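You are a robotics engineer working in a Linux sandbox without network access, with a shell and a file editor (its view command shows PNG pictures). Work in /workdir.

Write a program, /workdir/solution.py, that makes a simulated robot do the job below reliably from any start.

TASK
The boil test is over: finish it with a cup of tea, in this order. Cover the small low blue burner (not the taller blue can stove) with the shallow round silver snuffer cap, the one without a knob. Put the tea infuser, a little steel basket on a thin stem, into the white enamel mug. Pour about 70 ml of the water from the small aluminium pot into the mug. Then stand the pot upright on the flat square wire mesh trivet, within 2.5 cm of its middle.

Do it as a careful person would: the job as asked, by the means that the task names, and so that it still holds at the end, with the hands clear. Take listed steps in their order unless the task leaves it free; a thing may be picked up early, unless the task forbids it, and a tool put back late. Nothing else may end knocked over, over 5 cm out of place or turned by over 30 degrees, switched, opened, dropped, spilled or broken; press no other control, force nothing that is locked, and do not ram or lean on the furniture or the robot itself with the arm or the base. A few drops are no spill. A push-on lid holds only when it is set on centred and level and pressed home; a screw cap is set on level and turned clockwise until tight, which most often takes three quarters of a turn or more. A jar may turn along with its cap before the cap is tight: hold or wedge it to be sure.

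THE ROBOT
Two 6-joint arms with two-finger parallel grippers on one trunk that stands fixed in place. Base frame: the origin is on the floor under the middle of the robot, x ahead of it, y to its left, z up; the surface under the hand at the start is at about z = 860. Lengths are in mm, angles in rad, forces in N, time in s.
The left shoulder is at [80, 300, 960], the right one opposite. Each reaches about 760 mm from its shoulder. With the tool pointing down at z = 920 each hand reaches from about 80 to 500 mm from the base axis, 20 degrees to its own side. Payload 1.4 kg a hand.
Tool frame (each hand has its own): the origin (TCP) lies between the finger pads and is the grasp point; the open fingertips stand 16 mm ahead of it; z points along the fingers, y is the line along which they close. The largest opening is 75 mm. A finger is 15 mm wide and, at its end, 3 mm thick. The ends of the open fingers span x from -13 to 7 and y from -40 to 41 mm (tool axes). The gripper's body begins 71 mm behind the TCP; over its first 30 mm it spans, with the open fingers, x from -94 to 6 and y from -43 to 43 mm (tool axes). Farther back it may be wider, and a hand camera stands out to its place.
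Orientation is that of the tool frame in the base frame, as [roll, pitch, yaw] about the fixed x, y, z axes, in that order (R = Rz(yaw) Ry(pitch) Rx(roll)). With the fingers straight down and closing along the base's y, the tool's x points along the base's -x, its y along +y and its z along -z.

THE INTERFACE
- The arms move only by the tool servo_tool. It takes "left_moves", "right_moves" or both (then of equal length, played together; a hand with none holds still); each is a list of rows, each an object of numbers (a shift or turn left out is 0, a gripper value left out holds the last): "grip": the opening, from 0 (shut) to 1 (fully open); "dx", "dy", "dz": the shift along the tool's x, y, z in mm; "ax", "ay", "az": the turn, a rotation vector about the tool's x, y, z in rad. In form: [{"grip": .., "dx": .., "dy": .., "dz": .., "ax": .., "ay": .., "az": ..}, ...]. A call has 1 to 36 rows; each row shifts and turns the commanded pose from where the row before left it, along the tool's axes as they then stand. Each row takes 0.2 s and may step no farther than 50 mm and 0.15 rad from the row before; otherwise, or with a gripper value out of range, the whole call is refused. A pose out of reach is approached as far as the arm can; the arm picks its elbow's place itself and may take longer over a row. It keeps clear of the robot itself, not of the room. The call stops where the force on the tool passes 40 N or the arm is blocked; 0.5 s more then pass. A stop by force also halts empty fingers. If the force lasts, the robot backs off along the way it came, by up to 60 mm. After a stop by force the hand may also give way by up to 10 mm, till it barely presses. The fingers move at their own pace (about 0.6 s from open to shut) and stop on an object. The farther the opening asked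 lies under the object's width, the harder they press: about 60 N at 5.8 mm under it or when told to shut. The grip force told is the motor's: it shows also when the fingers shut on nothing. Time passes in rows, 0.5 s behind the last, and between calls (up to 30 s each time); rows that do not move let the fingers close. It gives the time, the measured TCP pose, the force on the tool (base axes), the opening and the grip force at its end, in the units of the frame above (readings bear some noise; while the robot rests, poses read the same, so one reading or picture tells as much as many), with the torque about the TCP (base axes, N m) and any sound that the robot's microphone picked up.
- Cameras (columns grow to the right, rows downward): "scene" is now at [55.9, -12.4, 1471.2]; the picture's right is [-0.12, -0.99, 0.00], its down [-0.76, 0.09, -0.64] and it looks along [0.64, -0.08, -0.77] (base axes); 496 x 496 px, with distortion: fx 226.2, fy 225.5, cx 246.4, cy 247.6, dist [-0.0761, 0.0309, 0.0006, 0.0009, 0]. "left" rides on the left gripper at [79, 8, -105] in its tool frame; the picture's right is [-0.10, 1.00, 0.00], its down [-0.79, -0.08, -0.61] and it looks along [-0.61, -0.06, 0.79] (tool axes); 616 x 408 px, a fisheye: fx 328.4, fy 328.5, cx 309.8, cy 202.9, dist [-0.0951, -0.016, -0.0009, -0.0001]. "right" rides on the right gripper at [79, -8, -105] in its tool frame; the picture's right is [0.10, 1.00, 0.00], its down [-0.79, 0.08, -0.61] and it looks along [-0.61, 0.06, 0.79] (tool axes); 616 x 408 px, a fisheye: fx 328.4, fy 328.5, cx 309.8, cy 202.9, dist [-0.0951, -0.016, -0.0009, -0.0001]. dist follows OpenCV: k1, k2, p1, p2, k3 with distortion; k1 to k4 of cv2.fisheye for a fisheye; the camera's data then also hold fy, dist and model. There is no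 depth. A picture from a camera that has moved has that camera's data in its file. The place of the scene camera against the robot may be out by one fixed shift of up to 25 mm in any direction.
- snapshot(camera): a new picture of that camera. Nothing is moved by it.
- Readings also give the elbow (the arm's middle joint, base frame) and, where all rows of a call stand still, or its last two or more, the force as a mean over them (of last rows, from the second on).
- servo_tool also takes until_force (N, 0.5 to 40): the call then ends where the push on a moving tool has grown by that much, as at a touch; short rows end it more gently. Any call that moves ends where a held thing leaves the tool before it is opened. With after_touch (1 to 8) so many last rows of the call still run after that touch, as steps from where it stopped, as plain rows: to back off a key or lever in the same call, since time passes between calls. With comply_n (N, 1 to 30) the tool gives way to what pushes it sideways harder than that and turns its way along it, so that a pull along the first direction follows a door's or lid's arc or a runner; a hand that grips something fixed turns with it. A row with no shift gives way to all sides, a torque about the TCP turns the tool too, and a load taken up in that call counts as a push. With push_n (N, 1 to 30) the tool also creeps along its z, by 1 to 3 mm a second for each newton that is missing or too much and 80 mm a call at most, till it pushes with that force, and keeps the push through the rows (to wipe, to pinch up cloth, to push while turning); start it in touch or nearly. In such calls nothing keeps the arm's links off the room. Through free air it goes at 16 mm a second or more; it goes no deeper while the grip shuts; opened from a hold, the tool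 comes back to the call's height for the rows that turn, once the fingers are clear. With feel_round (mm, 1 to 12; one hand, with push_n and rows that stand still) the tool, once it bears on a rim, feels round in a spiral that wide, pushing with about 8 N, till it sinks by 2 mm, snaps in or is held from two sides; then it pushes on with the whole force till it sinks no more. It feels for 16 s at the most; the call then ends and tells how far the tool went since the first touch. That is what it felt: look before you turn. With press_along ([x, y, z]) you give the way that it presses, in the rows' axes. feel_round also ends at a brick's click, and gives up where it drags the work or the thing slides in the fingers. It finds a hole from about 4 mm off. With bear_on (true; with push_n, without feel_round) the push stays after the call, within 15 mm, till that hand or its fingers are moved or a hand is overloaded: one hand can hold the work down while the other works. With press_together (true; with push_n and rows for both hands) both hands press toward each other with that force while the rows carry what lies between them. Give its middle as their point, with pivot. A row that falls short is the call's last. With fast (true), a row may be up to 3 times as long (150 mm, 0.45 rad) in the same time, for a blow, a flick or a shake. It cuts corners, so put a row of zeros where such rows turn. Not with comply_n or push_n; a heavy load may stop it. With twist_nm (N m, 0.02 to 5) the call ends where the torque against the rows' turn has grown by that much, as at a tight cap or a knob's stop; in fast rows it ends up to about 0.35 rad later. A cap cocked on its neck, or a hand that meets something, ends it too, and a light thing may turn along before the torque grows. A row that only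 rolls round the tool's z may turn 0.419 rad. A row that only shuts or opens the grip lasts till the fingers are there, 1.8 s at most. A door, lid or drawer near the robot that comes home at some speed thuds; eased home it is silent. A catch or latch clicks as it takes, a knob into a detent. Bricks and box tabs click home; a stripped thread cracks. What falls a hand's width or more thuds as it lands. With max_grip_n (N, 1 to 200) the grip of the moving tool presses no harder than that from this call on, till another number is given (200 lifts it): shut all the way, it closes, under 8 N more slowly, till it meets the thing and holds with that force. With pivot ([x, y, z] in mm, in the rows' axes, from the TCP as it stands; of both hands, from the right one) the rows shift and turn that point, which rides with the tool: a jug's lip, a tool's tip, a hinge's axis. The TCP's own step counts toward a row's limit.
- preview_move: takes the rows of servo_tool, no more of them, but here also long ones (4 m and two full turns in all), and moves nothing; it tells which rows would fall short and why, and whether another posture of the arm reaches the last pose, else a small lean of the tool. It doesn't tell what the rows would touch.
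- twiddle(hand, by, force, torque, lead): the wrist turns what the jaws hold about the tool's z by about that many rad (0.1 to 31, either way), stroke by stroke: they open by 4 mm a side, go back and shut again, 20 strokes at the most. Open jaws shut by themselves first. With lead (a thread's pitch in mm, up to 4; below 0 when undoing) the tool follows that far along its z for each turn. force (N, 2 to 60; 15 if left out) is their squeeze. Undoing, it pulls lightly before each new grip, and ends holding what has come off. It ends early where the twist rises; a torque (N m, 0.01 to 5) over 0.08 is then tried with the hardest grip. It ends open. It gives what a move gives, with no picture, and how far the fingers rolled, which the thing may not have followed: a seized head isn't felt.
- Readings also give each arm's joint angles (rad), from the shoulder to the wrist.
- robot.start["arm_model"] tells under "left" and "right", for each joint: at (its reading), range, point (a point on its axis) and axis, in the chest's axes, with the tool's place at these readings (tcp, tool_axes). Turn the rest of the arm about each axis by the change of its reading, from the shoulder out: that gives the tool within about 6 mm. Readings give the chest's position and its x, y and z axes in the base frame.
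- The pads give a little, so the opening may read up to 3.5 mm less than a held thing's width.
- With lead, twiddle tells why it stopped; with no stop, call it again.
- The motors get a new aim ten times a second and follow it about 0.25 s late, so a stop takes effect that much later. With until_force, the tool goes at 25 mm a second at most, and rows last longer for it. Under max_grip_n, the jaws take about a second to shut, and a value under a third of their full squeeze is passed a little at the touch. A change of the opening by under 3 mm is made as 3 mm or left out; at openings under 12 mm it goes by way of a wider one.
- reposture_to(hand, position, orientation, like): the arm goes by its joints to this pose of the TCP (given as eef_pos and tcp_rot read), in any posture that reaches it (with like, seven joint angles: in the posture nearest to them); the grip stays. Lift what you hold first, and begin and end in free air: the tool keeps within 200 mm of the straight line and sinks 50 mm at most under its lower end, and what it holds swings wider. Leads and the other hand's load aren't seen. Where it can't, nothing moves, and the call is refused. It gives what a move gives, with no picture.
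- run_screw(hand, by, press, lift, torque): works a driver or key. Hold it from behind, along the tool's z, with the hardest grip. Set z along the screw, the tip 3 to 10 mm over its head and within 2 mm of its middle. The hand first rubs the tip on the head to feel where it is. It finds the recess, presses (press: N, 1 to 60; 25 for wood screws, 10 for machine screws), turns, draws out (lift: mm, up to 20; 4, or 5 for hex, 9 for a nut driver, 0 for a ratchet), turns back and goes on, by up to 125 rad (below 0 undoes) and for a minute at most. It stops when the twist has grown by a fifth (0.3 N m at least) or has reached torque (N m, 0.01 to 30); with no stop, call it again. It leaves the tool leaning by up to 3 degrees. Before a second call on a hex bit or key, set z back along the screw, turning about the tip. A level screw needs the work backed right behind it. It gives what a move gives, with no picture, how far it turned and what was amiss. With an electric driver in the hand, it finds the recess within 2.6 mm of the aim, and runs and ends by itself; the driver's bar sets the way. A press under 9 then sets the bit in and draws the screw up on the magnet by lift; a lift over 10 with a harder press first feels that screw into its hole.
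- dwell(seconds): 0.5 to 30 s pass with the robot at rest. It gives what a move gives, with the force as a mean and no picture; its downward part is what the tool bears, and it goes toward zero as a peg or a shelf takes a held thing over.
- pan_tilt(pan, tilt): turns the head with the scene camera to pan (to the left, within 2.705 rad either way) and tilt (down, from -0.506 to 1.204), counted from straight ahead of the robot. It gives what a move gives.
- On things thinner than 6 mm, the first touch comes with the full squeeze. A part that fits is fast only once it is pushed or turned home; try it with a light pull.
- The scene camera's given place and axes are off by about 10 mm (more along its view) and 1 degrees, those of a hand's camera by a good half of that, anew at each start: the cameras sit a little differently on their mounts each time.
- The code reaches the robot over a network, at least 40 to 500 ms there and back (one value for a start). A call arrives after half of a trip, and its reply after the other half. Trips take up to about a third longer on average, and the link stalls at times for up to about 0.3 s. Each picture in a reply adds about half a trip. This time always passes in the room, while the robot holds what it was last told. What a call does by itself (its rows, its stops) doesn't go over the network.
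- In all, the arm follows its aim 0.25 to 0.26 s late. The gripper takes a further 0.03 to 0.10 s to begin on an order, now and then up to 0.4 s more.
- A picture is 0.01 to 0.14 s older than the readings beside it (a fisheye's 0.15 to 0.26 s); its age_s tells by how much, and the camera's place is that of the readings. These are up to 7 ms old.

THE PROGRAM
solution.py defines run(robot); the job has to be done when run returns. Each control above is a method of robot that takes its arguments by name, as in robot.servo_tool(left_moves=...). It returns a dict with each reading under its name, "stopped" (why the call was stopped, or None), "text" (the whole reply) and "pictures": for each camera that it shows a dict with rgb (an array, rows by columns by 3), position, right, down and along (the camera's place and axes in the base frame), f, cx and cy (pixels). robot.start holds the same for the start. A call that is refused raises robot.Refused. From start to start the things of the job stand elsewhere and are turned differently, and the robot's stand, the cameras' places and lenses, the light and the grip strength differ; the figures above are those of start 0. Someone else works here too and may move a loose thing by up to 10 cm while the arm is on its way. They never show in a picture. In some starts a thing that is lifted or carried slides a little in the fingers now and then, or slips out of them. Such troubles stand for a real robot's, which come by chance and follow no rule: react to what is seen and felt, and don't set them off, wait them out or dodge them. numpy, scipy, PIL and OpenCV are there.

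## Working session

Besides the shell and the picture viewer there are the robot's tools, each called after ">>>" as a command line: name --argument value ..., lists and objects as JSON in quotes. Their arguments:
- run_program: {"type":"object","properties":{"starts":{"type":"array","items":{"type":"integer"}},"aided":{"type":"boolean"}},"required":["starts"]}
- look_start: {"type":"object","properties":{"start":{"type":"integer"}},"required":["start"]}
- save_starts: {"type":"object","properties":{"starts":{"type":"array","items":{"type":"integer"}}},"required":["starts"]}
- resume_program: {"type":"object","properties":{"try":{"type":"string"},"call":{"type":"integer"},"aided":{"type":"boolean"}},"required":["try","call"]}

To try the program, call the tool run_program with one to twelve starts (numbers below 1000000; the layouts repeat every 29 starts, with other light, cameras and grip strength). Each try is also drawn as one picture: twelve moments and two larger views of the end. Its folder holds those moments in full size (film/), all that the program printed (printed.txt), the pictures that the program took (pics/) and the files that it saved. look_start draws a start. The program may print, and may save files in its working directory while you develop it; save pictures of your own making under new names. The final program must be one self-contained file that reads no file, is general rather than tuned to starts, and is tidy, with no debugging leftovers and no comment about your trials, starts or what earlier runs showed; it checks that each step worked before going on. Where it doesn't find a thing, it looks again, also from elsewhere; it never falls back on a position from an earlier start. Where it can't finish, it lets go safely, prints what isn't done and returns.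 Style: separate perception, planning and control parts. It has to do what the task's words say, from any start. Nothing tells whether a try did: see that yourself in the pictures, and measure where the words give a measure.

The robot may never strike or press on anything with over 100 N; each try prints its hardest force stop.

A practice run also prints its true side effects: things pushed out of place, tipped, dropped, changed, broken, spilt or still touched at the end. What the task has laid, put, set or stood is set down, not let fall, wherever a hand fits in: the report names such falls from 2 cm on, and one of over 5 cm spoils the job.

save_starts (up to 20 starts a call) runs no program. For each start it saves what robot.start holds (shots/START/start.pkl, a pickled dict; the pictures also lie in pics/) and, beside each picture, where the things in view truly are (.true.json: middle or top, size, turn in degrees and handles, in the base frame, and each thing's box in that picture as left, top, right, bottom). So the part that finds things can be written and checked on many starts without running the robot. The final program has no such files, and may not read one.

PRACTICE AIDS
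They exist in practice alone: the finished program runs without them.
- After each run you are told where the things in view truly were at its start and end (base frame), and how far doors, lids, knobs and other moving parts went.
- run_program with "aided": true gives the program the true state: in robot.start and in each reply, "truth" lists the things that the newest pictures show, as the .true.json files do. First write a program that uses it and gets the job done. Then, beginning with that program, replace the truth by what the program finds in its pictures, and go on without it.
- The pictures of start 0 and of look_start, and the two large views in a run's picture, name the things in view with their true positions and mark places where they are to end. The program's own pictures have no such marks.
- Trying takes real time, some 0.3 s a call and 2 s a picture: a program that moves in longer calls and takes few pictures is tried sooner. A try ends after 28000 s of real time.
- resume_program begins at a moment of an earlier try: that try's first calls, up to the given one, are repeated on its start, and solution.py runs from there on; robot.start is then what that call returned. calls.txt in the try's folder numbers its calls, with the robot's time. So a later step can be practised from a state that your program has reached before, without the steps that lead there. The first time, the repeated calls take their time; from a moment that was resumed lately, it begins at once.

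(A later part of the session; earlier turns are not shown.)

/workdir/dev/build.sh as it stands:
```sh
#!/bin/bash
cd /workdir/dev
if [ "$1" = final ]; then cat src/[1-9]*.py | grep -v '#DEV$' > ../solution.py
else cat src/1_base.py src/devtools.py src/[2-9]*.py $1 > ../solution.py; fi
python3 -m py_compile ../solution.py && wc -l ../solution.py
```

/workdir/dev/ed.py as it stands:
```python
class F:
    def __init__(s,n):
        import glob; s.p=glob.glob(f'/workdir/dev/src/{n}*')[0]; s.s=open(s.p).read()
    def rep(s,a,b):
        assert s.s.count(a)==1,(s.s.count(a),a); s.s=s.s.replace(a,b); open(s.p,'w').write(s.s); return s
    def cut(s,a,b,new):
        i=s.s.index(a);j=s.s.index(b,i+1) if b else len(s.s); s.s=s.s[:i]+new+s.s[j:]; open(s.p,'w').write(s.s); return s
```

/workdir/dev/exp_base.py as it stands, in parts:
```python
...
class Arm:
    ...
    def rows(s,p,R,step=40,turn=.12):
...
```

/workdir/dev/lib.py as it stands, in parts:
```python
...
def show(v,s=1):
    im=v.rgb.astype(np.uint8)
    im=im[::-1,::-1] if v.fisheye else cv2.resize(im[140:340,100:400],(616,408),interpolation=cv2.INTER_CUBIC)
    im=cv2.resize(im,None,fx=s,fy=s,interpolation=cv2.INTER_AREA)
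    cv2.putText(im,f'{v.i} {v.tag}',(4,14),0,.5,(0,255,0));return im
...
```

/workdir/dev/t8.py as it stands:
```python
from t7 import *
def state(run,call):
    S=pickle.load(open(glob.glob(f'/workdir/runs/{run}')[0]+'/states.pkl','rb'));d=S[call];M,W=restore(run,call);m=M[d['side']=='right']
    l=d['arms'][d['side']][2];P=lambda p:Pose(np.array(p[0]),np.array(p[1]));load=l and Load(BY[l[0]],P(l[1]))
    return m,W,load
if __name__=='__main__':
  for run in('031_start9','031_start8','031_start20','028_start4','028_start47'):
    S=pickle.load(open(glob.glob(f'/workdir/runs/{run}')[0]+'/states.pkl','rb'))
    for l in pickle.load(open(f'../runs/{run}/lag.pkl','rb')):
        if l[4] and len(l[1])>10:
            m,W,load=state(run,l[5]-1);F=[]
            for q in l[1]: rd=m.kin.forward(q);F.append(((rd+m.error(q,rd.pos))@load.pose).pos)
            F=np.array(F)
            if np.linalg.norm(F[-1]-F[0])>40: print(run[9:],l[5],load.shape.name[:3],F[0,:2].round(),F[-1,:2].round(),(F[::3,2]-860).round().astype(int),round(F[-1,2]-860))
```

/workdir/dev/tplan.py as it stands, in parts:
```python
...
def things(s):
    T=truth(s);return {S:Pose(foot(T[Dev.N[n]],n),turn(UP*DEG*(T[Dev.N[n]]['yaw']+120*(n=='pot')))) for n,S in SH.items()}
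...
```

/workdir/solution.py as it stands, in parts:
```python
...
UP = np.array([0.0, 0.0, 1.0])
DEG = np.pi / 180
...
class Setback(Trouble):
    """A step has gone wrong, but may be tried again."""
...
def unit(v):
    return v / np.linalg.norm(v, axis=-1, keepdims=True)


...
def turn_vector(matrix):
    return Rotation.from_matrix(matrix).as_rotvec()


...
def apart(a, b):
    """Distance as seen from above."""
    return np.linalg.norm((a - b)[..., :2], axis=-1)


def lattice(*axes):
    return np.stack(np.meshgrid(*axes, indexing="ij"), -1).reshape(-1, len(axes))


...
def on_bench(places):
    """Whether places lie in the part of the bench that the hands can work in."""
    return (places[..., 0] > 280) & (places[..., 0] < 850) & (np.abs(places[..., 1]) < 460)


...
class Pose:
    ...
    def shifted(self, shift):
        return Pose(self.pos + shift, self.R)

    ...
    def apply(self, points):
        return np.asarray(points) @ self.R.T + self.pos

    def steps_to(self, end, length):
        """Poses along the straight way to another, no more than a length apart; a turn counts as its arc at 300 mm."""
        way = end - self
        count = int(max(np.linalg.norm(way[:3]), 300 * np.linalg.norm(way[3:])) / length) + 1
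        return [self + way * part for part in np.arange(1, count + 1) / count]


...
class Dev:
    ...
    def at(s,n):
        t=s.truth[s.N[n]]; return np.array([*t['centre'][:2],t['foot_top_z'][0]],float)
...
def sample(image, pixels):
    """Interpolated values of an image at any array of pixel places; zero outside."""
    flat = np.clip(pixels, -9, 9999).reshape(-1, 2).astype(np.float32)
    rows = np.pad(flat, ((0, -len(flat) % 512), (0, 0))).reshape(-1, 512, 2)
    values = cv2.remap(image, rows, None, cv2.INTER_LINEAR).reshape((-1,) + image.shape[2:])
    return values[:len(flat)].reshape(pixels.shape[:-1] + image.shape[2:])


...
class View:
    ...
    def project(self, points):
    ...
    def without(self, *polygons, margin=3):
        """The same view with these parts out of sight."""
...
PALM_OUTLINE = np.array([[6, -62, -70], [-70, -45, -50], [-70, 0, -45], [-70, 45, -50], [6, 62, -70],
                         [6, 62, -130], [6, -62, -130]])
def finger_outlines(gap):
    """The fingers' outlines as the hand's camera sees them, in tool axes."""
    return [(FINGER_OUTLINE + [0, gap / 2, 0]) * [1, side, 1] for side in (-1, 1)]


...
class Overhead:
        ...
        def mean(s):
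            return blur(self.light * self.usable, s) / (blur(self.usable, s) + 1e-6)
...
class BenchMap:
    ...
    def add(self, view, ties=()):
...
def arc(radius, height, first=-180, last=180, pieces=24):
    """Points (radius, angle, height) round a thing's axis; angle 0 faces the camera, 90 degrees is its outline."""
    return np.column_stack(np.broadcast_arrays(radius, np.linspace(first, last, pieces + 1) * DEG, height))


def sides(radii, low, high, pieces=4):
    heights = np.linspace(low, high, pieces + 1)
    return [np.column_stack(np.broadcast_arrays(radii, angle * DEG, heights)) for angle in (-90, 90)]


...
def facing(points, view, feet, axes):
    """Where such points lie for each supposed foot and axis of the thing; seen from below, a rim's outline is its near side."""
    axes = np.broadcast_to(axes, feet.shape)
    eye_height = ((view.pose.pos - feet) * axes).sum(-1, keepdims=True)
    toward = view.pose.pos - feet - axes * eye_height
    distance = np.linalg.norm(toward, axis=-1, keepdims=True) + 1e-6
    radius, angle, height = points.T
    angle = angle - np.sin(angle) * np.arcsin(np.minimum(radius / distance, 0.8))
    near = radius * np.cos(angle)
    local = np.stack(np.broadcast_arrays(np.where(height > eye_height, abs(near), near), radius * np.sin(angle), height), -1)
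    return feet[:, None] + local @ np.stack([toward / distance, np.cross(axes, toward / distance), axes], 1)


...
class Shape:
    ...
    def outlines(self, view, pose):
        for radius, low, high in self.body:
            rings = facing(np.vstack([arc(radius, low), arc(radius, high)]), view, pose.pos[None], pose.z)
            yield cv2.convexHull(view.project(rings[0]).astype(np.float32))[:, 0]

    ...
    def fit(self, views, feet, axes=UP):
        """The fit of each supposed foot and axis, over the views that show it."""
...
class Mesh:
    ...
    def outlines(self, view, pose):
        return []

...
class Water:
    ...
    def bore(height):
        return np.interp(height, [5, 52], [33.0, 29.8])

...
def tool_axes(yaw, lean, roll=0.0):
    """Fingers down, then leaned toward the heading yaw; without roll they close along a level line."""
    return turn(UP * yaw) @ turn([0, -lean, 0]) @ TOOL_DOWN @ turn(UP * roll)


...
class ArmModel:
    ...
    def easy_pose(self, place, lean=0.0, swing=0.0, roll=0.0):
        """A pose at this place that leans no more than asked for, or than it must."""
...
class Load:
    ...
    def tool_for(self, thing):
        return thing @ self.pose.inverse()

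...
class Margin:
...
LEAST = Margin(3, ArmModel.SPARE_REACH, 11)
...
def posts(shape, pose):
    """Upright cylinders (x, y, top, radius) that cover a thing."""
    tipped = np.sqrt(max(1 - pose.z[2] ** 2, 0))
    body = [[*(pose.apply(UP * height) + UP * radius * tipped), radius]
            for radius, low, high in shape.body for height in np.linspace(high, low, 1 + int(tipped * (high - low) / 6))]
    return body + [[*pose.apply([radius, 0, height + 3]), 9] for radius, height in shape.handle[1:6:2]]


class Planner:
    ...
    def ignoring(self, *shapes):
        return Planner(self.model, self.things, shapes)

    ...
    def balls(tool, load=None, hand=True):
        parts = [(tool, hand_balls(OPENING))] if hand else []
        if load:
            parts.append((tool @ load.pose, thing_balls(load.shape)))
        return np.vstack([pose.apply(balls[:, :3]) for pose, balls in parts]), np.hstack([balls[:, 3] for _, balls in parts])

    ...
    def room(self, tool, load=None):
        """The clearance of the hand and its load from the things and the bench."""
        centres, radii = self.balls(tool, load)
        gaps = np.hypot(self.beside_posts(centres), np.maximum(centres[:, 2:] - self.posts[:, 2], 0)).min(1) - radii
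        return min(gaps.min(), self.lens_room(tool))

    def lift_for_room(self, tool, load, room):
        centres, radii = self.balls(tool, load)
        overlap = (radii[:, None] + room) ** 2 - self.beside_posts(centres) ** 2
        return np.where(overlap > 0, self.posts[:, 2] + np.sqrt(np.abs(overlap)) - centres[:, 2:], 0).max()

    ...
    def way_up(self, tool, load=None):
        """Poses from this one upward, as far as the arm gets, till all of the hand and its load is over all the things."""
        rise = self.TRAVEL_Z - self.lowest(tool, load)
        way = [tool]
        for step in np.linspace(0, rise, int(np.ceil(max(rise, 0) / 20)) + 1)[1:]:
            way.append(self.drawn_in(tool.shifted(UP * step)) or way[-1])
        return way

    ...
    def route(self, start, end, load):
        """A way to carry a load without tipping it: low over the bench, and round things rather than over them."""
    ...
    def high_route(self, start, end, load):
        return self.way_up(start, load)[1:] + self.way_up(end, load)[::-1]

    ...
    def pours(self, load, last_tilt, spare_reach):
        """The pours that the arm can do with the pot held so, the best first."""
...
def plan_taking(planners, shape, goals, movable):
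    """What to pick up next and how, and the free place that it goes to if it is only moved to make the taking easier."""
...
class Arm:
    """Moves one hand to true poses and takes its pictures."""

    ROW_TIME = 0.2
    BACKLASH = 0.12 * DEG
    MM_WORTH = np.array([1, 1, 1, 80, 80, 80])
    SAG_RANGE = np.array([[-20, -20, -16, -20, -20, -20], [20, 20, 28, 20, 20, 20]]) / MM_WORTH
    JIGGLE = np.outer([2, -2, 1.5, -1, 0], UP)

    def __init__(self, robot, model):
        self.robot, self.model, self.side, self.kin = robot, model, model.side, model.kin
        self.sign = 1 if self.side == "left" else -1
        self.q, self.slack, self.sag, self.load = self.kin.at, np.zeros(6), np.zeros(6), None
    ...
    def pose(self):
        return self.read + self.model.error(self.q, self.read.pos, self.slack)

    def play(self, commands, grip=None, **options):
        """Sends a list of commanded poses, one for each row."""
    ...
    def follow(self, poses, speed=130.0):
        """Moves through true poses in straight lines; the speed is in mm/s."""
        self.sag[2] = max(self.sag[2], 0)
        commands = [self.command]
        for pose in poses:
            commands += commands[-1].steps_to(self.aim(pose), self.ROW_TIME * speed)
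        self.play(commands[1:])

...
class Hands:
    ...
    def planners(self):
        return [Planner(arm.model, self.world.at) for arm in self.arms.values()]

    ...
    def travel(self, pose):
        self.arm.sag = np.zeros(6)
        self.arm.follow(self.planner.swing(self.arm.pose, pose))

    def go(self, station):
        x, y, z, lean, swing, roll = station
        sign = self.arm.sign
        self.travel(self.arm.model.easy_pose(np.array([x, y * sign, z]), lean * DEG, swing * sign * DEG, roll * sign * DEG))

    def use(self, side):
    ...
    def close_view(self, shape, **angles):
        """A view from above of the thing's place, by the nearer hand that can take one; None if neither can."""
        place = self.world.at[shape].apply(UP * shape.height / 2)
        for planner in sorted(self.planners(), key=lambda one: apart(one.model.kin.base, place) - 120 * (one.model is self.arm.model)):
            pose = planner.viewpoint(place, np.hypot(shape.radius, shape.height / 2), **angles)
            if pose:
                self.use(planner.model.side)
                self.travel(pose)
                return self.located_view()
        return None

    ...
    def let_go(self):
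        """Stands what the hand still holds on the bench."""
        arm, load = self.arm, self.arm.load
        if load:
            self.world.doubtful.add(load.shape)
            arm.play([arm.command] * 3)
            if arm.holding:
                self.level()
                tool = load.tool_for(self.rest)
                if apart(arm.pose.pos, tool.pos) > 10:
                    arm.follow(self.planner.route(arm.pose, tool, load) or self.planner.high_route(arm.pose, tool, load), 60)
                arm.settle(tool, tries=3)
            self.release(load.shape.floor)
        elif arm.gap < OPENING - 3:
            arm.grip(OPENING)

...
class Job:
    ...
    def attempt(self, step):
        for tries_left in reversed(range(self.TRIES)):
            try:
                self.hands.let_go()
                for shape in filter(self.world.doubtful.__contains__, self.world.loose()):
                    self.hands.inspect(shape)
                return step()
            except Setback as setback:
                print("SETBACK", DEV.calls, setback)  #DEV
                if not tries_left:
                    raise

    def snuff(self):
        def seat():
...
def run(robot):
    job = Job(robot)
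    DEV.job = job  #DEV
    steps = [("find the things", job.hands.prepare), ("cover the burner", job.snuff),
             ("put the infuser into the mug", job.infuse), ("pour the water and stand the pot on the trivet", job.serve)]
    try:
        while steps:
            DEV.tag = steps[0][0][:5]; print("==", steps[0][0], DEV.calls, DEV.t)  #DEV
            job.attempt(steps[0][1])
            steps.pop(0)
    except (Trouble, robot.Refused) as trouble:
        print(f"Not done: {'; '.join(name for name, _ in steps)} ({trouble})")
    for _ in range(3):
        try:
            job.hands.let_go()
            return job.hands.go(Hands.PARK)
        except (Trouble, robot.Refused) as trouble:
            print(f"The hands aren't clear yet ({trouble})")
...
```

>>> run_program --starts '[54,55,56,76]'

```text
start 54: the program ran to its end; ended at 528 s after 262 calls; force stops 0; side effects: none; picture: runs/048_start54/film.png
truly, at the start (base frame, mm): silver snuffer cap middle [680.0, 168.0, 871.0], turned -71.0 degrees; small blue burner middle [687.0, 82.0, 873.0], turned -114.0 degrees; steel tea infuser middle [485.0, 232.0, 912.0], turned 49.0 degrees; enamel mug middle [558.0, -264.0, 900.0], turned -4.0 degrees; aluminium pot middle [694.0, -59.0, 891.0], turned 92.0 degrees; mesh trivet top top [545.0, 30.0, 862.0], turned -90.0 degrees; scale power button middle [719.0, -182.0, 876.0], slid to -0.0 (shut 0.0, open 2.0); teaspoon middle [655.0, -500.0, 867.0], turned -87.0 degrees; scale tare button middle [743.0, -265.0, 876.0], slid to -0.0 (shut 0.0, open 2.0); square mesh trivet middle [545.0, 30.0, 861.0], turned -90.0 degrees; white bottle cap middle [790.0, -345.0, 867.0], turned -90.0 degrees; black digital scale middle [786.0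, -207.0, 869.0], turned -74.0 degrees; lighter trigger middle [667.0, 490.0, 881.0], slid to -0.0 (shut 0.0, open 3.0); green long lighter middle [669.0, 463.0, 870.0], turned -86.0 degrees
truly, at the end (base frame, mm): silver snuffer cap middle [684.0, 83.0, 879.0], turned -88.0 degrees; small blue burner middle [687.0, 82.0, 873.0], turned -114.0 degrees; steel tea infuser middle [530.0, -264.0, 916.0], turned -19.0 degrees; enamel mug middle [558.0, -264.0, 900.0], turned -5.0 degrees; aluminium pot middle [539.0, 28.0, 891.0], turned 105.0 degrees; mesh trivet top top [545.0, 30.0, 862.0], turned -90.0 degrees; teaspoon middle [655.0, -500.0, 867.0], turned -87.0 degrees; green long lighter middle [669.0, 463.0, 870.0], turned -86.0 degrees
truly, parts that move: scale power button slides from 0 (shut) to 2 (open) mm: -0 at the start, -0 to -0 on the way, -0 at the end; scale tare button slides from 0 (shut) to 2 (open) mm: -0 at the start, -0 to -0 on the way, -0 at the end; lighter trigger slides from 0 (shut) to 3 (open) mm: -0 at the start, -0 to -0 on the way, -0 at the end; stopwatch start button slides from 0 (shut) to 2 (open) mm: -0 at the start, -0 to -0 on the way, -0 at the end; stopwatch reset button slides from 0 (shut) to 2 (open) mm: -0 at the start, -0 to -0 on the way, -0 at the end

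start 55: the program ran to its end; ended at 460 s after 225 calls; force stops 0; side effects: none; picture: runs/048_start55/film.png
truly, at the start (base frame, mm): silver snuffer cap middle [723.0, 130.0, 871.0], turned 88.0 degrees; small blue burner middle [632.0, 7.0, 873.0], turned -175.0 degrees; steel tea infuser middle [379.0, 132.0, 912.0], turned -29.0 degrees; enamel mug middle [480.0, -259.0, 900.0], turned 172.0 degrees; aluminium pot middle [655.0, -96.0, 891.0], turned -88.0 degrees; mesh trivet top top [495.0, -20.0, 862.0], turned -90.0 degrees; green long lighter middle [619.0, 413.0, 870.0], turned -86.0 degrees; square mesh trivet middle [495.0, -20.0, 861.0], turned -90.0 degrees; stopwatch start button middle [717.0, 442.0, 878.0], slid to -0.0 (shut 0.0, open 2.0); aluminium pot lid middle [745.0, 355.0, 870.0], turned -90.0 degrees; stopwatch reset button middle [722.0, 465.0, 878.0], slid to -0.0 (shut 0.0, open 2.0); scale power button middle [669.0, -232.0, 876.0], slid to -0.0 (shut 0.0, open 2.0); grey stopwatch middle [735.0, 450.0, 868.0], turned -102.0 degrees; scale tare button middle [693.0, -315.0, 876.0], slid to -0.0 (shut 0.0, open 2.0); small measuring cup middle [795.0, 255.0, 880.0], turned -70.0 degrees; teaspoon middle [605.0, -550.0, 867.0], turned -87.0 degrees
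truly, at the end (base frame, mm): silver snuffer cap middle [632.0, 7.0, 879.0], turned 75.0 degrees; small blue burner middle [632.0, 7.0, 873.0], turned -175.0 degrees; steel tea infuser middle [480.0, -261.0, 916.0], turned -77.0 degrees; enamel mug middle [480.0, -259.0, 900.0], turned 172.0 degrees; aluminium pot middle [503.0, -17.0, 891.0], turned -71.0 degrees; mesh trivet top top [495.0, -20.0, 862.0], turned -90.0 degrees; lighter trigger middle [617.0, 440.0, 881.0], slid to -0.0 (shut 0.0, open 3.0); green long lighter middle [619.0, 413.0, 870.0], turned -86.0 degrees; teaspoon middle [605.0, -550.0, 867.0], turned -87.0 degrees; scale tare button middle [693.0, -315.0, 876.0], slid to -0.0 (shut 0.0, open 2.0); scale power button middle [669.0, -232.0, 876.0], slid to -0.0 (shut 0.0, open 2.0)
truly, parts that move: stopwatch start button slides from 0 (shut) to 2 (open) mm: -0 at the start, -0 to -0 on the way, -0 at the end; stopwatch reset button slides from 0 (shut) to 2 (open) mm: -0 at the start, -0 to -0 on the way, -0 at the end; scale power button slides from 0 (shut) to 2 (open) mm: -0 at the start, -0 to -0 on the way, -0 at the end; scale tare button slides from 0 (shut) to 2 (open) mm: -0 at the start, -0 to -0 on the way, -0 at the end; lighter trigger slides from 0 (shut) to 3 (open) mm: -0 at the start, -0 to -0 on the way, -0 at the end

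start 56: the program ran to its end; ended at 452 s after 229 calls; force stops 0; side effects: none; picture: runs/048_start56/film.png
truly, at the start (base frame, mm): silver snuffer cap middle [617.0, 129.0, 871.0], turned 48.0 degrees; small blue burner middle [650.0, 45.0, 873.0], turned -90.0 degrees; steel tea infuser middle [375.0, 66.0, 912.0], turned 130.0 degrees; enamel mug middle [381.0, -209.0, 900.0], turned 178.0 degrees; aluminium pot middle [667.0, -52.0, 891.0], turned -138.0 degrees; mesh trivet top top [495.0, 30.0, 862.0], turned -90.0 degrees; scale tare button middle [693.0, -265.0, 876.0], slid to -0.0 (shut 0.0, open 2.0); scale power button middle [669.0, -182.0, 876.0], slid to -0.0 (shut 0.0, open 2.0); teaspoon middle [605.0, -500.0, 867.0], turned -87.0 degrees; white bottle cap middle [740.0, -345.0, 867.0], turned -90.0 degrees; black digital scale middle [736.0, -207.0, 869.0], turned -74.0 degrees; square mesh trivet middle [495.0, 30.0, 861.0], turned -90.0 degrees; lighter trigger middle [617.0, 490.0, 881.0], slid to -0.0 (shut 0.0, open 3.0); green long lighter middle [619.0, 463.0, 870.0], turned -86.0 degrees; thermometer power button middle [847.0, -385.0, 888.0], slid to -0.0 (shut 0.0, open 2.0); aluminium pot lid middle [745.0, 405.0, 870.0], turned -90.0 degrees
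truly, at the end (base frame, mm): silver snuffer cap middle [648.0, 46.0, 879.0], turned 36.0 degrees; small blue burner middle [650.0, 45.0, 873.0], turned -90.0 degrees; steel tea infuser middle [382.0, -213.0, 916.0], turned 96.0 degrees; enamel mug middle [381.0, -209.0, 900.0], turned 178.0 degrees; aluminium pot middle [499.0, 27.0, 891.0], turned -128.0 degrees; mesh trivet top top [495.0, 30.0, 862.0], turned -90.0 degrees; lighter trigger middle [617.0, 490.0, 881.0], slid to -0.0 (shut 0.0, open 3.0); teaspoon middle [605.0, -500.0, 867.0], turned -87.0 degrees; green long lighter middle [619.0, 463.0, 870.0], turned -86.0 degrees
truly, parts that move: scale tare button slides from 0 (shut) to 2 (open) mm: -0 at the start, -0 to -0 on the way, -0 at the end; scale power button slides from 0 (shut) to 2 (open) mm: -0 at the start, -0 to -0 on the way, -0 at the end; lighter trigger slides from 0 (shut) to 3 (open) mm: -0 at the start, -0 to -0 on the way, -0 at the end; thermometer power button slides from 0 (shut) to 2 (open) mm: -0 at the start, -0 to -0 on the way, -0 at the end; stopwatch start button slides from 0 (shut) to 2 (open) mm: -0 at the start, -0 to -0 on the way, -0 at the end

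start 76: the program ran to its end; ended at 517 s after 250 calls; force stops 0; side effects: none; picture: runs/048_start76/film.png
truly, at the start (base frame, mm): silver snuffer cap middle [722.0, 185.0, 871.0], turned -174.0 degrees; small blue burner middle [673.0, 79.0, 873.0], turned 167.0 degrees; steel tea infuser middle [602.0, 106.0, 912.0], turned 148.0 degrees; enamel mug middle [560.0, -246.0, 900.0], turned -11.0 degrees; aluminium pot middle [670.0, -31.0, 891.0], turned -125.0 degrees; mesh trivet top top [545.0, 30.0, 862.0], turned -90.0 degrees; square mesh trivet middle [545.0, 30.0, 861.0], turned -90.0 degrees; lighter trigger middle [667.0, 490.0, 881.0], slid to -0.0 (shut 0.0, open 3.0); green long lighter middle [669.0, 463.0, 870.0], turned -86.0 degrees; teaspoon middle [655.0, -500.0, 867.0], turned -87.0 degrees; scale power button middle [719.0, -182.0, 876.0], slid to -0.0 (shut 0.0, open 2.0); scale tare button middle [743.0, -265.0, 876.0], slid to -0.0 (shut 0.0, open 2.0); white bottle cap middle [790.0, -345.0, 867.0], turned -90.0 degrees; black digital scale middle [786.0, -207.0, 869.0], turned -74.0 degrees; aluminium pot lid middle [795.0, 405.0, 870.0], turned -90.0 degrees; stopwatch start button middle [767.0, 492.0, 878.0], slid to -0.0 (shut 0.0, open 2.0)
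truly, at the end (base frame, mm): silver snuffer cap middle [672.0, 79.0, 879.0], turned 176.0 degrees; small blue burner middle [673.0, 79.0, 873.0], turned 167.0 degrees; steel tea infuser middle [528.0, -245.0, 916.0], turned 90.0 degrees; enamel mug middle [560.0, -246.0, 900.0], turned -11.0 degrees; aluminium pot middle [550.0, 26.0, 891.0], turned -113.0 degrees; mesh trivet top top [545.0, 30.0, 862.0], turned -90.0 degrees; teaspoon middle [655.0, -500.0, 867.0], turned -87.0 degrees; green long lighter middle [669.0, 463.0, 870.0], turned -86.0 degrees
truly, parts that move: lighter trigger slides from 0 (shut) to 3 (open) mm: -0 at the start, -0 to -0 on the way, -0 at the end; scale power button slides from 0 (shut) to 2 (open) mm: -0 at the start, -0 to -0 on the way, -0 at the end; scale tare button slides from 0 (shut) to 2 (open) mm: -0 at the start, -0 to -0 on the way, -0 at the end; stopwatch start button slides from 0 (shut) to 2 (open) mm: -0 at the start, -0 to -0 on the way, -0 at the end; thermometer power button slides from 0 (shut) to 2 (open) mm: -0 at the start, -0 to -0 on the way, -0 at the end; thermometer unit button slides from 0 (shut) to 2 (open) mm: -0 at the start, -0 to -0 on the way, -0 at the end
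```

```bash
cd /workdir/dev; python3 sm.py 048
```

```text
## 048_start54 search 0.73 0.76 0.82 0.64 0.60 0.76 unlocated 0 mount 0.93 0.96
  cap c46 left l52 s10 (13,24,24) r.70 c.81 END [-0.74 1.94 8.] bur 0.00
  shift infuser [400. 0. 860.] infuser c97 left l28 s0 (24,24,0) r.73 infuser c129 right l32 s0 (24,24,4) r.78 END 0.77 None None
  w3 [91. 91. 91.] pot c181 right l60 s0 (24,24,30) r.69 pour c210 36.7 81.3 way -70 hand -26 cost 21 c.70[-2,3,5] w4 [21. 17. 18.] END tri 0.70 [0 0] [-0.26 -0.06 2.] None POURED 72 USE 641 MB 73 s cpu 528 s 262 calls
## 048_start55 search 0.65 0.71 0.76 0.62 0.55 0.77 unlocated 0 mount 0.95 0.9
  cap c46 left l54 s0 (6,9,24) r.60 c.82 END [-0.17 -0.67 8.] bur 0.00
  infuser c98 right l30 s0 (24,24,2) r.69 END 0.72 None None
  w3 [95. 94. 95.] pot c149 right l46 s0 (24,24,0) r.55 v32L.57[10,0,-3,0,7] pour c176 35.4 78.8 way 80 hand 25 cost 28 c.58 w3 [28. 31. 36.] END tri 0.71 [0 0] [3.31 2.79 2.] None POURED 64 USE 610 MB 77 s cpu 460 s 225 calls
## 048_start56 search 0.63 0.75 0.79 0.66 0.58 0.81 unlocated 0 mount 0.97 0.98
  cap c46 left l50 s0 (24,24,12) r.70 c.89 END [-0.56 1.15 8.] bur 0.00
  infuser c92 right l28 s0 (24,24,0) r.75 END 0.74 None None
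  w3 [89. 87. 90.] pot c143 right l50 s5 (24,24,28) r.71 pour c176 37.2 82.3 way 80 hand 25 cost 14 c.51 w3 [14. 18. 20.] END tri 0.78 [0 -2] [1. 1.32 2.] None POURED 71 USE 620 MB 63 s cpu 452 s 229 calls
## 048_start76 search 0.68 0.75 0.72 0.64 0.53 0.78 unlocated 0 mount 1.0 0.98
  shift infuser [400. 0. 860.] infuser c46 left l38 s0 (24,24,10) r.49 cap c77 left l52 s0 (13,24,22) r.63 c.88 END [-0.49 -0.28 8.] bur 0.00
  infuser c122 right l30 s0 (24,24,2) r.72 END 0.65 None None
  w3 [95. 94. 94.] pot c172 right l54 s0 (24,24,8) r.45[-5,-1,2] pour c195 35.6 79.3 way 82 hand 27 cost 8 c.63 w4 [25. 25. 25.] END tri 0.71 [1 0] [-0.75 0.3 2.] None POURED 69 USE 631 MB 70 s cpu 517 s 250 calls
```

```bash
cd /workdir/dev; cp -r src old/src_048; ./build.sh final; cd ..; grep -n "DEV\|print(" solution.py; awk 'length>125{print NR": "length}' solution.py | tr '\n' ' '; python3 -m pyflakes solution.py 2>&1 | head; python3 - <<'E'
import ast,re,collections
s=open('/workdir/solution.py').read();t=ast.parse(s)
names=set()
for n in ast.walk(t):
    if isinstance(n,(ast.FunctionDef,ast.ClassDef)): names.add(n.name)
    elif isinstance(n,ast.Name) and isinstance(n.ctx,ast.Store): names.add(n.id)
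    elif isinstance(n,ast.Attribute) and isinstance(n.ctx,ast.Store): names.add(n.attr)
    elif isinstance(n,ast.alias): names.add(n.asname or n.name)
    elif isinstance(n,ast.arg): names.add(n.arg)
c=collections.Counter(re.findall(r'\w+',s))
print([n for n in names if c[n]<2])
for f in ast.walk(t):
    if isinstance(f,ast.FunctionDef):
        st={n.id for n in ast.walk(f) if isinstance(n,ast.Name) and isinstance(n.ctx,ast.Store)}|{a.arg for a in f.args.args};ld={n.id for n in ast.walk(f) if isinstance(n,ast.Name) and isinstance(n.ctx,ast.Load)}
        u=st-ld-{'_','self','cls'}
        if u: print(f.name,u)
E
```

```text
1894 ../solution.py
1888:        print(f"Not done: {'; '.join(name for name, _ in steps)} ({trouble})")
1894:            print(f"The hands aren't clear yet ({trouble})")
536: 128 691: 127 726: 130 740: 127 779: 127 781: 128 1016: 127 1108: 127 1115: 133 1128: 131 1165: 130 1176: 127 1179: 126 1260: 128 1551: 135 1835: 126 
python3.13: No module named pyflakes
['__add__', '__matmul__', '__sub__']
outlines {'view', 'pose'}
```

```bash
cd /workdir/dev; python3 - <<'E'
import glob,re
for d in sorted(glob.glob('../runs/0[1-4]*')):
    try: L=open(d+'/log.txt').read()
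    except: continue
    o=[]
    for l in L.split('\n'):
        if l.startswith('=='): st=l[3:8]
        for m in re.finditer(r'(\w\w\w) (\S+) sight \S+ wide (\S+) \[ *(-?\d+) +(-?\d+)\]',l):
            if abs(int(m[4]))+abs(int(m[5]))>32: o.append(f"{st}:{l.split()[0]} {m[1]} {m[3]} {m[4]},{m[5]}")
        if l.startswith('SETBACK') and d[8:11]>='030': o.append(l[8:60])
    if o: print(d[8:],o)
E
```

```text
019_start1 ['cover:v19 pot 0.42 28,-18']
031_start1 ['70 the left arm stopped: stopped in row 6 (left hand', '76 the left arm stopped: stopped in row 1 (left hand', "88 the snuffer cap isn't where it was", "120 the snuffer cap isn't in the hand", '122 the left arm stopped: it fell short', '123 the left arm stopped: stopped in row 1 (left han']
031_start20 ["197 the pot can't be set down there as it is held"]
031_start9 ['198 the right arm stopped: stopped in row 12 (right ', 'pour :v35 pot 0.71 -15,-46']
034_start10 ['175 the right arm stopped: stopped in row 18 (right ', 'pour :v32 pot 0.69 16,50']
034_start20 ["71 the snuffer cap can't be set down there as it is ", "108 the burner isn't under the snuffer cap", "181 the burner isn't under the snuffer cap", '312 the right arm stopped: stopped in row 10 (right ']
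035_start1 ["192 the pot isn't in the hand"]
035_start28 ['cover:v12 snu 0.79 36,58', "51 the snuffer cap isn't where it was"]
037_start11 ["197 the pot can't be poured as it is held", "252 the pot can't be poured as it is held"]
037_start22 ['cover:v12 snu 0.57 -23,-22', "51 the snuffer cap isn't where it was"]
038_start1 ['cover:v21 mug 0.80 -8,52', "269 the trivet isn't where it was"]
038_start2 ['173 the right arm stopped: stopped in row 15 (right ']
039_start4 ['162 the right arm stopped: stopped in row 9 (right h']
040_start4 ['the right arm stopped: stopped in row 9 (right hand)']
044_start25 ['put t:v18 mug 0.74 1,40', '198 the right arm stopped: stopped in row 9 (right h', 'pour :v38 pot 0.79 -52,-13', '275 the pot has slid in the fingers', '330 the right arm stopped: stopped in row 15 (right ', 'pour :v63 pot 0.69 24,-57']
046_start43 ['155 the right arm stopped: stopped in row 11 (right ', 'pour :v42 snu 0.45 76,-53', 'pour :v46 snu 0.34 30,-14']
```

```bash
cd /workdir/dev; for f in src/[1-9]*; do grep -v '#DEV$' $f | awk -v f=${f:4:1} 'length>120{print f": "$0}'; done
```

```text
2:             self.belief[camera] = gain @ np.concatenate([v.pose - v.read for v in groups[camera]]), prior - gain @ B @ prior
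3:     """Where such points lie for each supposed foot and axis of the thing; seen from below, a rim's outline is its near side."""
3:     local = np.stack(np.broadcast_arrays(np.where(height > eye_height, abs(near), near), radius * np.sin(angle), height), -1)
3:         return (pixels_apart > 4.2) * sample(view.clear, view.project(pose.apply(lattice(self.WIRES, self.WIRES, [1])))).mean()
3:             seen = sample(view.clear, pixels) * on_bench(grid) * (300 / np.linalg.norm(grid - view.pose.pos, axis=-1)) ** 4
3:                [arc(24.2, 17.5, 95, 265, 10), arc(24.2, 16.5, -85, 85, 10), arc(24.1, 0.8, -85, 85, 10), *sides(24.2, 2, 16, 10)],
3:                [("blue", np.vstack([arc(24.2, z, -60, 60, 4) for z in (6, 11)])), ("dull", arc(19.5, 18.5, pieces=10)[1:]),
3:             [("metal", arc(32, 58, pieces=12)[1:]), ("grey", arc(29, 52, 120, 240, 6)), ("dull", arc(29, 50, 120, 240, 6))],
3:              [*sides(4.8, 85, 103, 4), arc(3.8, 104.8, 120, 240, 2), arc(4.4, 83.2, -60, 60, 2), *sides(1.8, 50, 80, 4)],
3:              [("dark", sides(0, 88, 101, 3)[0]), ("grey", sides(0, 88, 101, 3)[0]), ("lit", np.vstack(sides(11, 60, 100, 3)))])
3:         """The volume that the water's edge on the pot's far wall gives, or None; edges below it are seen through the water."""
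3:         wall = np.vstack([facing(arc(cls.bore(h) + 2 * deep, h, 110, 250, 40), view, pose.apply([cls.LOPSIDED * deep ** 2]), UP)
3:         return view.without(*(outline for other in nearer for outline in other.outlines(view, self.at[other])), margin=1)
4:     ERROR_SPREADS = np.r_[DEG * np.r_[0.6, 0.7, 0.7, 3, 1.8, 2.8, 0.05, 0.08, 0.35, 0.2, [0.08] * 6, [0.4] * 3], 3, 3, 3]
4:         self.offset, self.upper, self.fore, self.link = np.linalg.norm(np.diff([self.base, *p[1:4], wrist], axis=0), axis=1)
5: EASY = [Margin(24, 24, 0), Margin(13, 24, 0), Margin(24, 14, 0), Margin(13, 14, 0), Margin(13, 14, 4), Margin(13, 14, 8)]
5:     finger = np.array([[1, 2, 11, 6], [-2, 3, 0, 8], [-6, 4, -16, 13], [-4, 8, -38, 14], [-28, 5, -36, 14], [-4, 12, -62, 16]])
5:             for radius, low, high in shape.body for height in np.linspace(high, low, 1 + int(tipped * (high - low) / 6))]
5:         self.posts = np.array([post for shape, pose in things.items() if shape not in ignore for post in posts(shape, pose)]
5:         return np.vstack([pose.apply(balls[:, :3]) for pose, balls in parts]), np.hstack([balls[:, 3] for _, balls in parts])
5:         """Poses from this one upward, as far as the arm gets, till all of the hand and its load is over all the things."""
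5:         """The risk and the poses of a way, bowed to one side, on which the load keeps a height and hops over what it meets."""
5:         lifts = maximum_filter1d(np.maximum([self.lift_for_room(tool, load, self.AMPLE_ROOM) for tool in way], 22 * over_clutter), 3)
5:                 way = [self.drawn_in(tool) for last, goal in zip([start] + way, way + [end]) for tool in last.steps_to(goal, 15.5)]
5:         """A way for the empty hand over the top of all the things; it goes by the joints, which keeps it within reach."""
5:         """A pose from which the camera sees a place from close by and from above; a rolled hand looks down more steeply."""
5:             spot = unit(np.array([-np.tan(6 * DEG + size + 0.07 * abs(roll)), np.tan(36 * DEG - size) * -np.sin(roll), 1]))
5:             axes = tool_axes(yaw - np.arctan2(aside, out), np.arctan2(out, np.sin(elevation)) - np.arctan2(ahead, -up), roll)
5:         return back is not None and all(self.room(pose) >= margin.room for pose in [tool + (back - tool) / 2] + self.way_up(back))
5:                 yield cost + max(1.45 * hold.off_handle - off_handle, 0), Pose(thing.apply(hold.point) - axes @ hold.pad, axes)
5:         """The tool's pose that sets the load down so; at the end of the arm's reach, tipped a little and just short of it."""
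5:         planner = self.ignoring(load.shape, *(shape for shape, pose in self.things.items() if apart(pose.pos, foot) < 25))
5:         """A pose nearby in which the load can be stood on the bench, on the way back to one where it is known to fit."""
5:         """A pose for each row. A slow stream would cling to the wall, so the pot tips briskly, and sharply back to drip off."""
5:     """What to pick up next and how, and the free place that it goes to if it is only moved to make the taking easier."""
6:                 rows.append(dict(zip(("dx", "dy", "dz", "ax", "ay", "az"), map(float, [*step.pos, *turn_vector(step.R)]))))
6:             self.play(self.command.steps_to(goal, self.ROW_TIME * speed) + [goal.shifted(shift) for shift in self.JIGGLE])
6:         view = view.without(*(view.project(self.read.apply(shape)) for shape in [PALM_OUTLINE, *finger_outlines(self.gap)]))
7:         self.travel(self.arm.model.easy_pose(np.array([x, y * sign, z]), lean * DEG, swing * sign * DEG, roll * sign * DEG))
7:             self.arm.follow([self.arm.model.easy_pose(self.arm.pose.pos + UP * rise) for rise in range(20, 130, 20)], 80)
7:         for planner in sorted(self.planners(), key=lambda one: apart(one.model.kin.base, place) - 120 * (one.model is self.arm.model)):
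7:                     arm.follow(self.planner.route(arm.pose, tool, load) or self.planner.high_route(arm.pose, tool, load), 60)
7:             taken, choice, foot = plan_taking(self.planners(), shape, goals, [*also_movable, shape] if moves_left else [])
7:             plan = next((one for spare in (18, LEAST.reach) for one in hands.planner.pours(arm.load, last_tilt, spare)), None)
7:              ("put the infuser into the mug", job.infuse), ("pour the water and stand the pot on the trivet", job.serve)]
```

```bash
cd /workdir/dev; python3 - <<'E'
from ed import F
F(2).rep("""            self.belief[camera] = gain @ np.concatenate([v.pose - v.read for v in groups[camera]]), prior - gain @ B @ prior
""","""            errors = np.concatenate([v.pose - v.read for v in groups[camera]])
            self.belief[camera] = gain @ errors, prior - gain @ B @ prior
""")
f=F(3)
f.rep('''    """Where such points lie for each supposed foot and axis of the thing; seen from below, a rim's outline is its near side."""''',
'''    """Where such points lie for each supposed foot and axis; seen from below, a rim's outline is its near side."""''')
f.rep("""    near = radius * np.cos(angle)
    local = np.stack(np.broadcast_arrays(np.where(height > eye_height, abs(near), near), radius * np.sin(angle), height), -1)
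""","""    near = radius * np.where(height > eye_height, abs(np.cos(angle)), np.cos(angle))
    local = np.stack(np.broadcast_arrays(near, radius * np.sin(angle), height), -1)
""")
f.rep("""        return (pixels_apart > 4.2) * sample(view.clear, view.project(pose.apply(lattice(self.WIRES, self.WIRES, [1])))).mean()
""","""        crossings = pose.apply(lattice(self.WIRES, self.WIRES, [1]))
        return (pixels_apart > 4.2) * sample(view.clear, view.project(crossings)).mean()
""")
f.rep("""            seen = sample(view.clear, pixels) * on_bench(grid) * (300 / np.linalg.norm(grid - view.pose.pos, axis=-1)) ** 4
""","""            nearness = 300 / np.linalg.norm(grid - view.pose.pos, axis=-1)
            seen = sample(view.clear, pixels) * on_bench(grid) * nearness ** 4
""")
f.rep("arc(24.1, 0.8, -85, 85, 10), *sides(24.2, 2, 16, 10)],","arc(24.1, 0.8, -85, 85, 10),\n                *sides(24.2, 2, 16, 10)],")
f.rep("""for z in (6, 11)])), ("dull",""","""for z in (6, 11)])),\n                ("dull",""")
f.rep(""", ("grey", arc(29, 52, 120, 240, 6)), ("dull",""",""",\n             ("grey", arc(29, 52, 120, 240, 6)),\n             ("dull",""")
f.rep("arc(4.4, 83.2, -60, 60, 2), *sides(1.8","arc(4.4, 83.2, -60, 60, 2),\n              *sides(1.8")
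f.rep(""", ("grey", sides(0, 88, 101, 3)[0]), ("lit",""",""",\n              ("grey", sides(0, 88, 101, 3)[0]),\n              ("lit",""")
f.rep("""gives, or None; edges below it are seen through the water.""","""gives, or None if it doesn't show.""")
f.rep("""        wall = np.vstack([facing(arc(cls.bore(h) + 2 * deep, h, 110, 250, 40), view, pose.apply([cls.LOPSIDED * deep ** 2]), UP)
                          for h, deep in zip(heights, (cls.LIP[1] - heights) / 50)])
""","""        wall = np.vstack([
            facing(arc(cls.bore(h) + 2 * deep, h, 110, 250, 40), view, pose.apply([cls.LOPSIDED * deep ** 2]), UP)
            for h, deep in zip(heights, (cls.LIP[1] - heights) / 50)])
""")
f.rep("""        return view.without(*(outline for other in nearer for outline in other.outlines(view, self.at[other])), margin=1)
""","""        outlines = [outline for other in nearer for outline in other.outlines(view, self.at[other])]
        return view.without(*outlines, margin=1)
""")
f=F(4)
f.rep("0.05, 0.08, 0.35, 0.2, [0.08] * 6, [0.4] * 3], 3, 3, 3]","0.05, 0.08, 0.35, 0.2, [0.08] * 6, [0.4] * 3],\n                          3, 3, 3]")
f.rep("""        self.offset, self.upper, self.fore, self.link = np.linalg.norm(np.diff([self.base, *p[1:4], wrist], axis=0), axis=1)
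""","""        links = np.diff([self.base, *p[1:4], wrist], axis=0)
        self.offset, self.upper, self.fore, self.link = np.linalg.norm(links, axis=1)
""")
f=F(5)
f.rep("Margin(13, 14, 0), Margin(13, 14, 4)","Margin(13, 14, 0),\n        Margin(13, 14, 4)")
f.rep("[-6, 4, -16, 13], [-4, 8","[-6, 4, -16, 13],\n                       [-4, 8")
f.rep("for radius, low, high in shape.body for height in np.linspace(high, low","for radius, low, high in shape.body\n            for height in np.linspace(high, low")
f.rep("""        self.posts = np.array([post for shape, pose in things.items() if shape not in ignore for post in posts(shape, pose)]
                              + [[0, 0, 0, 0]])
""","""        standing = [post for shape, pose in things.items() if shape not in ignore for post in posts(shape, pose)]
        self.posts = np.array(standing + [[0, 0, 0, 0]])
""")
f.rep("""        return np.vstack([pose.apply(balls[:, :3]) for pose, balls in parts]), np.hstack([balls[:, 3] for _, balls in parts])
""","""        centres = np.vstack([pose.apply(balls[:, :3]) for pose, balls in parts])
        return centres, np.hstack([balls[:, 3] for _, balls in parts])
""")
f.rep("till all of the hand and its load is over all the things.","till the hand and its load are over all the things.")
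f.rep("The risk and the poses of a way, bowed to one side, on which the load keeps a height and hops over what it meets.","The risk and the poses of a bowed way on which the load keeps a height and hops over what it meets.")
f.rep("""        lifts = maximum_filter1d(np.maximum([self.lift_for_room(tool, load, self.AMPLE_ROOM) for tool in way], 22 * over_clutter), 3)
""","""        lifts = [self.lift_for_room(tool, load, self.AMPLE_ROOM) for tool in way]
        lifts = maximum_filter1d(np.maximum(lifts, 22 * over_clutter), 3)
""")
f.rep("way + [end]) for tool in last.steps_to","way + [end])\n                       for tool in last.steps_to")
f.rep("over the top of all the things; it goes by","over all the things; it goes by")
f.rep("sees a place from close by and from above; a rolled hand looks down more steeply.","sees a place from close above; a rolled hand looks down more steeply.")
f.rep("""            spot = unit(np.array([-np.tan(6 * DEG + size + 0.07 * abs(roll)), np.tan(36 * DEG - size) * -np.sin(roll), 1]))
""","""            spot = unit(np.array([-np.tan(6 * DEG + size + 0.07 * abs(roll)),
                                  -np.tan(36 * DEG - size) * np.sin(roll), 1]))
""")
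f.rep("""            axes = tool_axes(yaw - np.arctan2(aside, out), np.arctan2(out, np.sin(elevation)) - np.arctan2(ahead, -up), roll)
""","""            lean = np.arctan2(out, np.sin(elevation)) - np.arctan2(ahead, -up)
            axes = tool_axes(yaw - np.arctan2(aside, out), lean, roll)
""")
f.rep("""        return back is not None and all(self.room(pose) >= margin.room for pose in [tool + (back - tool) / 2] + self.way_up(back))
""","""        if back is None:
            return False
        return all(self.room(pose) >= margin.room for pose in [tool + (back - tool) / 2] + self.way_up(back))
""")
f.rep("""                yield cost + max(1.45 * hold.off_handle - off_handle, 0), Pose(thing.apply(hold.point) - axes @ hold.pad, axes)
""","""                cost += max(1.45 * hold.off_handle - off_handle, 0)
                yield cost, Pose(thing.apply(hold.point) - axes @ hold.pad, axes)
""")
f.rep("The tool's pose that sets the load down so; at the end of the arm's reach, tipped a little and just short of it.","The tool's pose that sets the load down so; at full stretch, tipped a little and just short of it.")
f.rep("""        planner = self.ignoring(load.shape, *(shape for shape, pose in self.things.items() if apart(pose.pos, foot) < 25))
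""","""        beneath = [shape for shape, pose in self.things.items() if apart(pose.pos, foot) < 25]
        planner = self.ignoring(load.shape, *beneath)
""")
f.rep("A pose nearby in which the load can be stood on the bench, on the way back to one where it is known to fit.","A pose nearby in which the load can be stood, on the way back to one where it is known to fit.")
f.rep('''"""A pose for each row. A slow stream would cling to the wall, so the pot tips briskly, and sharply back to drip off."""''',
'''"""A pose for each row. A slow stream would cling to the wall, so the pot tips briskly, and sharply back."""''')
f.rep("and the free place that it goes to if it is only moved to make the taking easier.","and the free place that it goes to if it is only moved to ease the taking.")
f=F(6)
f.rep("""                rows.append(dict(zip(("dx", "dy", "dz", "ax", "ay", "az"), map(float, [*step.pos, *turn_vector(step.R)]))))
""","""                rows.append(dict(zip(self.ROW_KEYS, map(float, [*step.pos, *turn_vector(step.R)]))))
""").rep("    ROW_TIME = 0.2\n",'''    ROW_TIME, ROW_KEYS = 0.2, ("dx", "dy", "dz", "ax", "ay", "az")\n''')
f.rep("""            self.play(self.command.steps_to(goal, self.ROW_TIME * speed) + [goal.shifted(shift) for shift in self.JIGGLE])
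""","""            self.play([*self.command.steps_to(goal, self.ROW_TIME * speed), *map(goal.shifted, self.JIGGLE)])
""")
f.rep("""        view = view.without(*(view.project(self.read.apply(shape)) for shape in [PALM_OUTLINE, *finger_outlines(self.gap)]))
""","""        hand = [PALM_OUTLINE, *finger_outlines(self.gap)]
        view = view.without(*(view.project(self.read.apply(outline)) for outline in hand))
""")
f=F(7)
f.rep("""        sign = self.arm.sign
        self.travel(self.arm.model.easy_pose(np.array([x, y * sign, z]), lean * DEG, swing * sign * DEG, roll * sign * DEG))
""","""        sign = self.arm.sign
        self.travel(self.arm.model.easy_pose([x, y * sign, z], lean * DEG, swing * sign * DEG, roll * sign * DEG))
""")
f.rep("""            self.arm.follow([self.arm.model.easy_pose(self.arm.pose.pos + UP * rise) for rise in range(20, 130, 20)], 80)
""","""            start = self.arm.pose.pos
            self.arm.follow([self.arm.model.easy_pose(start + UP * rise) for rise in range(20, 130, 20)], 80)
""")
f.rep("""        place = self.world.at[shape].apply(UP * shape.height / 2)
        for planner in sorted(self.planners(), key=lambda one: apart(one.model.kin.base, place) - 120 * (one.model is self.arm.model)):
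""","""        def effort(one):
            return apart(one.model.kin.base, place) + 120 * (one.model is not self.arm.model)

        place = self.world.at[shape].apply(UP * shape.height / 2)
        for planner in sorted(self.planners(), key=effort):
""")
f.rep("""                tool = load.tool_for(self.rest)
""","""                tool, planner = load.tool_for(self.rest), self.planner
""").rep("self.planner.route(arm.pose, tool, load) or self.planner.high_route(","planner.route(arm.pose, tool, load) or planner.high_route(")
f.rep("""            taken, choice, foot = plan_taking(self.planners(), shape, goals, [*also_movable, shape] if moves_left else [])
""","""            movable = [*also_movable, shape] if moves_left else []
            taken, choice, foot = plan_taking(self.planners(), shape, goals, movable)
""")
f.rep("""            plan = next((one for spare in (18, LEAST.reach) for one in hands.planner.pours(arm.load, last_tilt, spare)), None)
            if plan is None:
                raise Setback("the pot can't be poured as it is held")
            return plan
""","""            for spare_reach in (18, LEAST.reach):
                for one in hands.planner.pours(arm.load, last_tilt, spare_reach):
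                    return one
            raise Setback("the pot can't be poured as it is held")
""")
f.rep("""    steps = [("find the things", job.hands.prepare), ("cover the burner", job.snuff),
             ("put the infuser into the mug", job.infuse), ("pour""","""    steps = [("find the things", job.hands.prepare),
             ("cover the burner", job.snuff),
             ("put the infuser into the mug", job.infuse),
             ("pour""")
f.rep("""                if not tries_left:
                    raise
""","""                if not tries_left:
                    raise
                print(f"Trying again: {setback}")
""")
f.rep("""            steps.pop(0)
    except (Trouble, robot.Refused) as trouble:""","""            steps.pop(0)
        print(f"Done, with about {job.poured:.0f} ml in the mug")
    except Exception as trouble:""")
f.rep("""        except (Trouble, robot.Refused) as trouble:
            print(f"The hands""","""        except Exception as trouble:
            print(f"The hands""")
E
./build.sh final; awk 'length>120' ../solution.py; grep -c '^$' ../solution.py; grep -n -B3 '^# =====' ../solution.py | grep -v '=====' | head -60 | cut -c1-60 | tr '\n' '|'; cat tplan2.py | head -30
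```

```text
1930 ../solution.py
334
31-    """A step has gone wrong, but may be tried again."""|32-|33-|35-# Geometry|--|115-        return [self + way * part for part in np.arange(|116-|117-|119-# Perception: cameras and their true poses|--|472-        return apart(places[:, None], self.clutter).min(|473-|474-|476-# Perception: the things of the job|--|869-        return fit > self.SEEN|870-|871-|873-# Planning: the arm|--|987-        return None|988-|989-|991-# Planning: grasps, paths and the pour|--|1359-    raise Trouble(f"the {shape.name} can't be taken to |1360-|1361-|1363-# Control: one arm|--|1466-        return self.model.bench.balance(view)|1467-|1468-|1470-# Control: looking, picking and placing|--|1763-            self.put_down(foot)|1764-|1765-|1767-# Control: the job|from t8 import *
def scale(W):
    g=lattice(np.arange(-85,86,12),np.arange(-60,61,12),[0])@turn(UP*16*DEG).T
    return W[TRIVET].pos+[241,-237,0]+g
def plan(M,W,S,goals,mov,im,first=None):
    o=[]
    for left in(2,1,0):
        try: taken,(p,t),foot=plan_taking([Planner(m,W) for m in M],S,goals,[*mov,S] if left else [])
        except Trouble: return o+['NONE']
        load=Load(taken,t.inverse()@W[taken]);o.append((f'shift {taken.name[:3]} {foot[:2].astype(int)} ' if foot is not None else '')+desc((p,t)))
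        st=p.drawn_in(t.shifted(15*UP)) or t
        def draw(r):
            if r is None: o.append('NOROUTE');return
            for q in r:
                f=q.apply(load.pose.pos);h=np.clip((f[2]-888)/60,0,1);cv2.circle(im,px(f),2,(int(255*h),int(160*(1-h)),0),-1)
        if foot is None and first: e=first(p,load);draw(p.route(st,e,load));st=e
        g=goals if foot is None else goals_at(foot)
        e=next(filter(None,(p.first_with_route(st,g(p,load,mg),load) for mg in EASY+TIGHT+[LEAST])),None)
        draw(e and p.route(st,e,load))
        if foot is None: return o
        W[taken]=Pose(foot,W[taken].R)
px=lambda f:(int((330-f[1])*.42),int((860-f[0])*.42))
if __name__=='__main__':
  ims=[]
  for s in map(int,sys.argv[2:]):
    M=models(s);W=things(s);out=[];t0=time.time();M[0].bench.clutter=scale(W)
    if s==1: M[0].bench.belief=restore('034_start1',185)[0][0].bench.belief;W[POT]=W[POT].shifted([3,-2,0])
    im=np.full((235,310,3),255,np.uint8);cv2.putText(im,str(s),(4,14),0,.5,(0,0,0))
    for S,p in W.items(): cv2.circle(im,px(p.pos),int(S.radius*.42),(0,0,255),1)
    for c in M[0].bench.clutter: cv2.circle(im,px(c),1,(0,0,0),-1)
```

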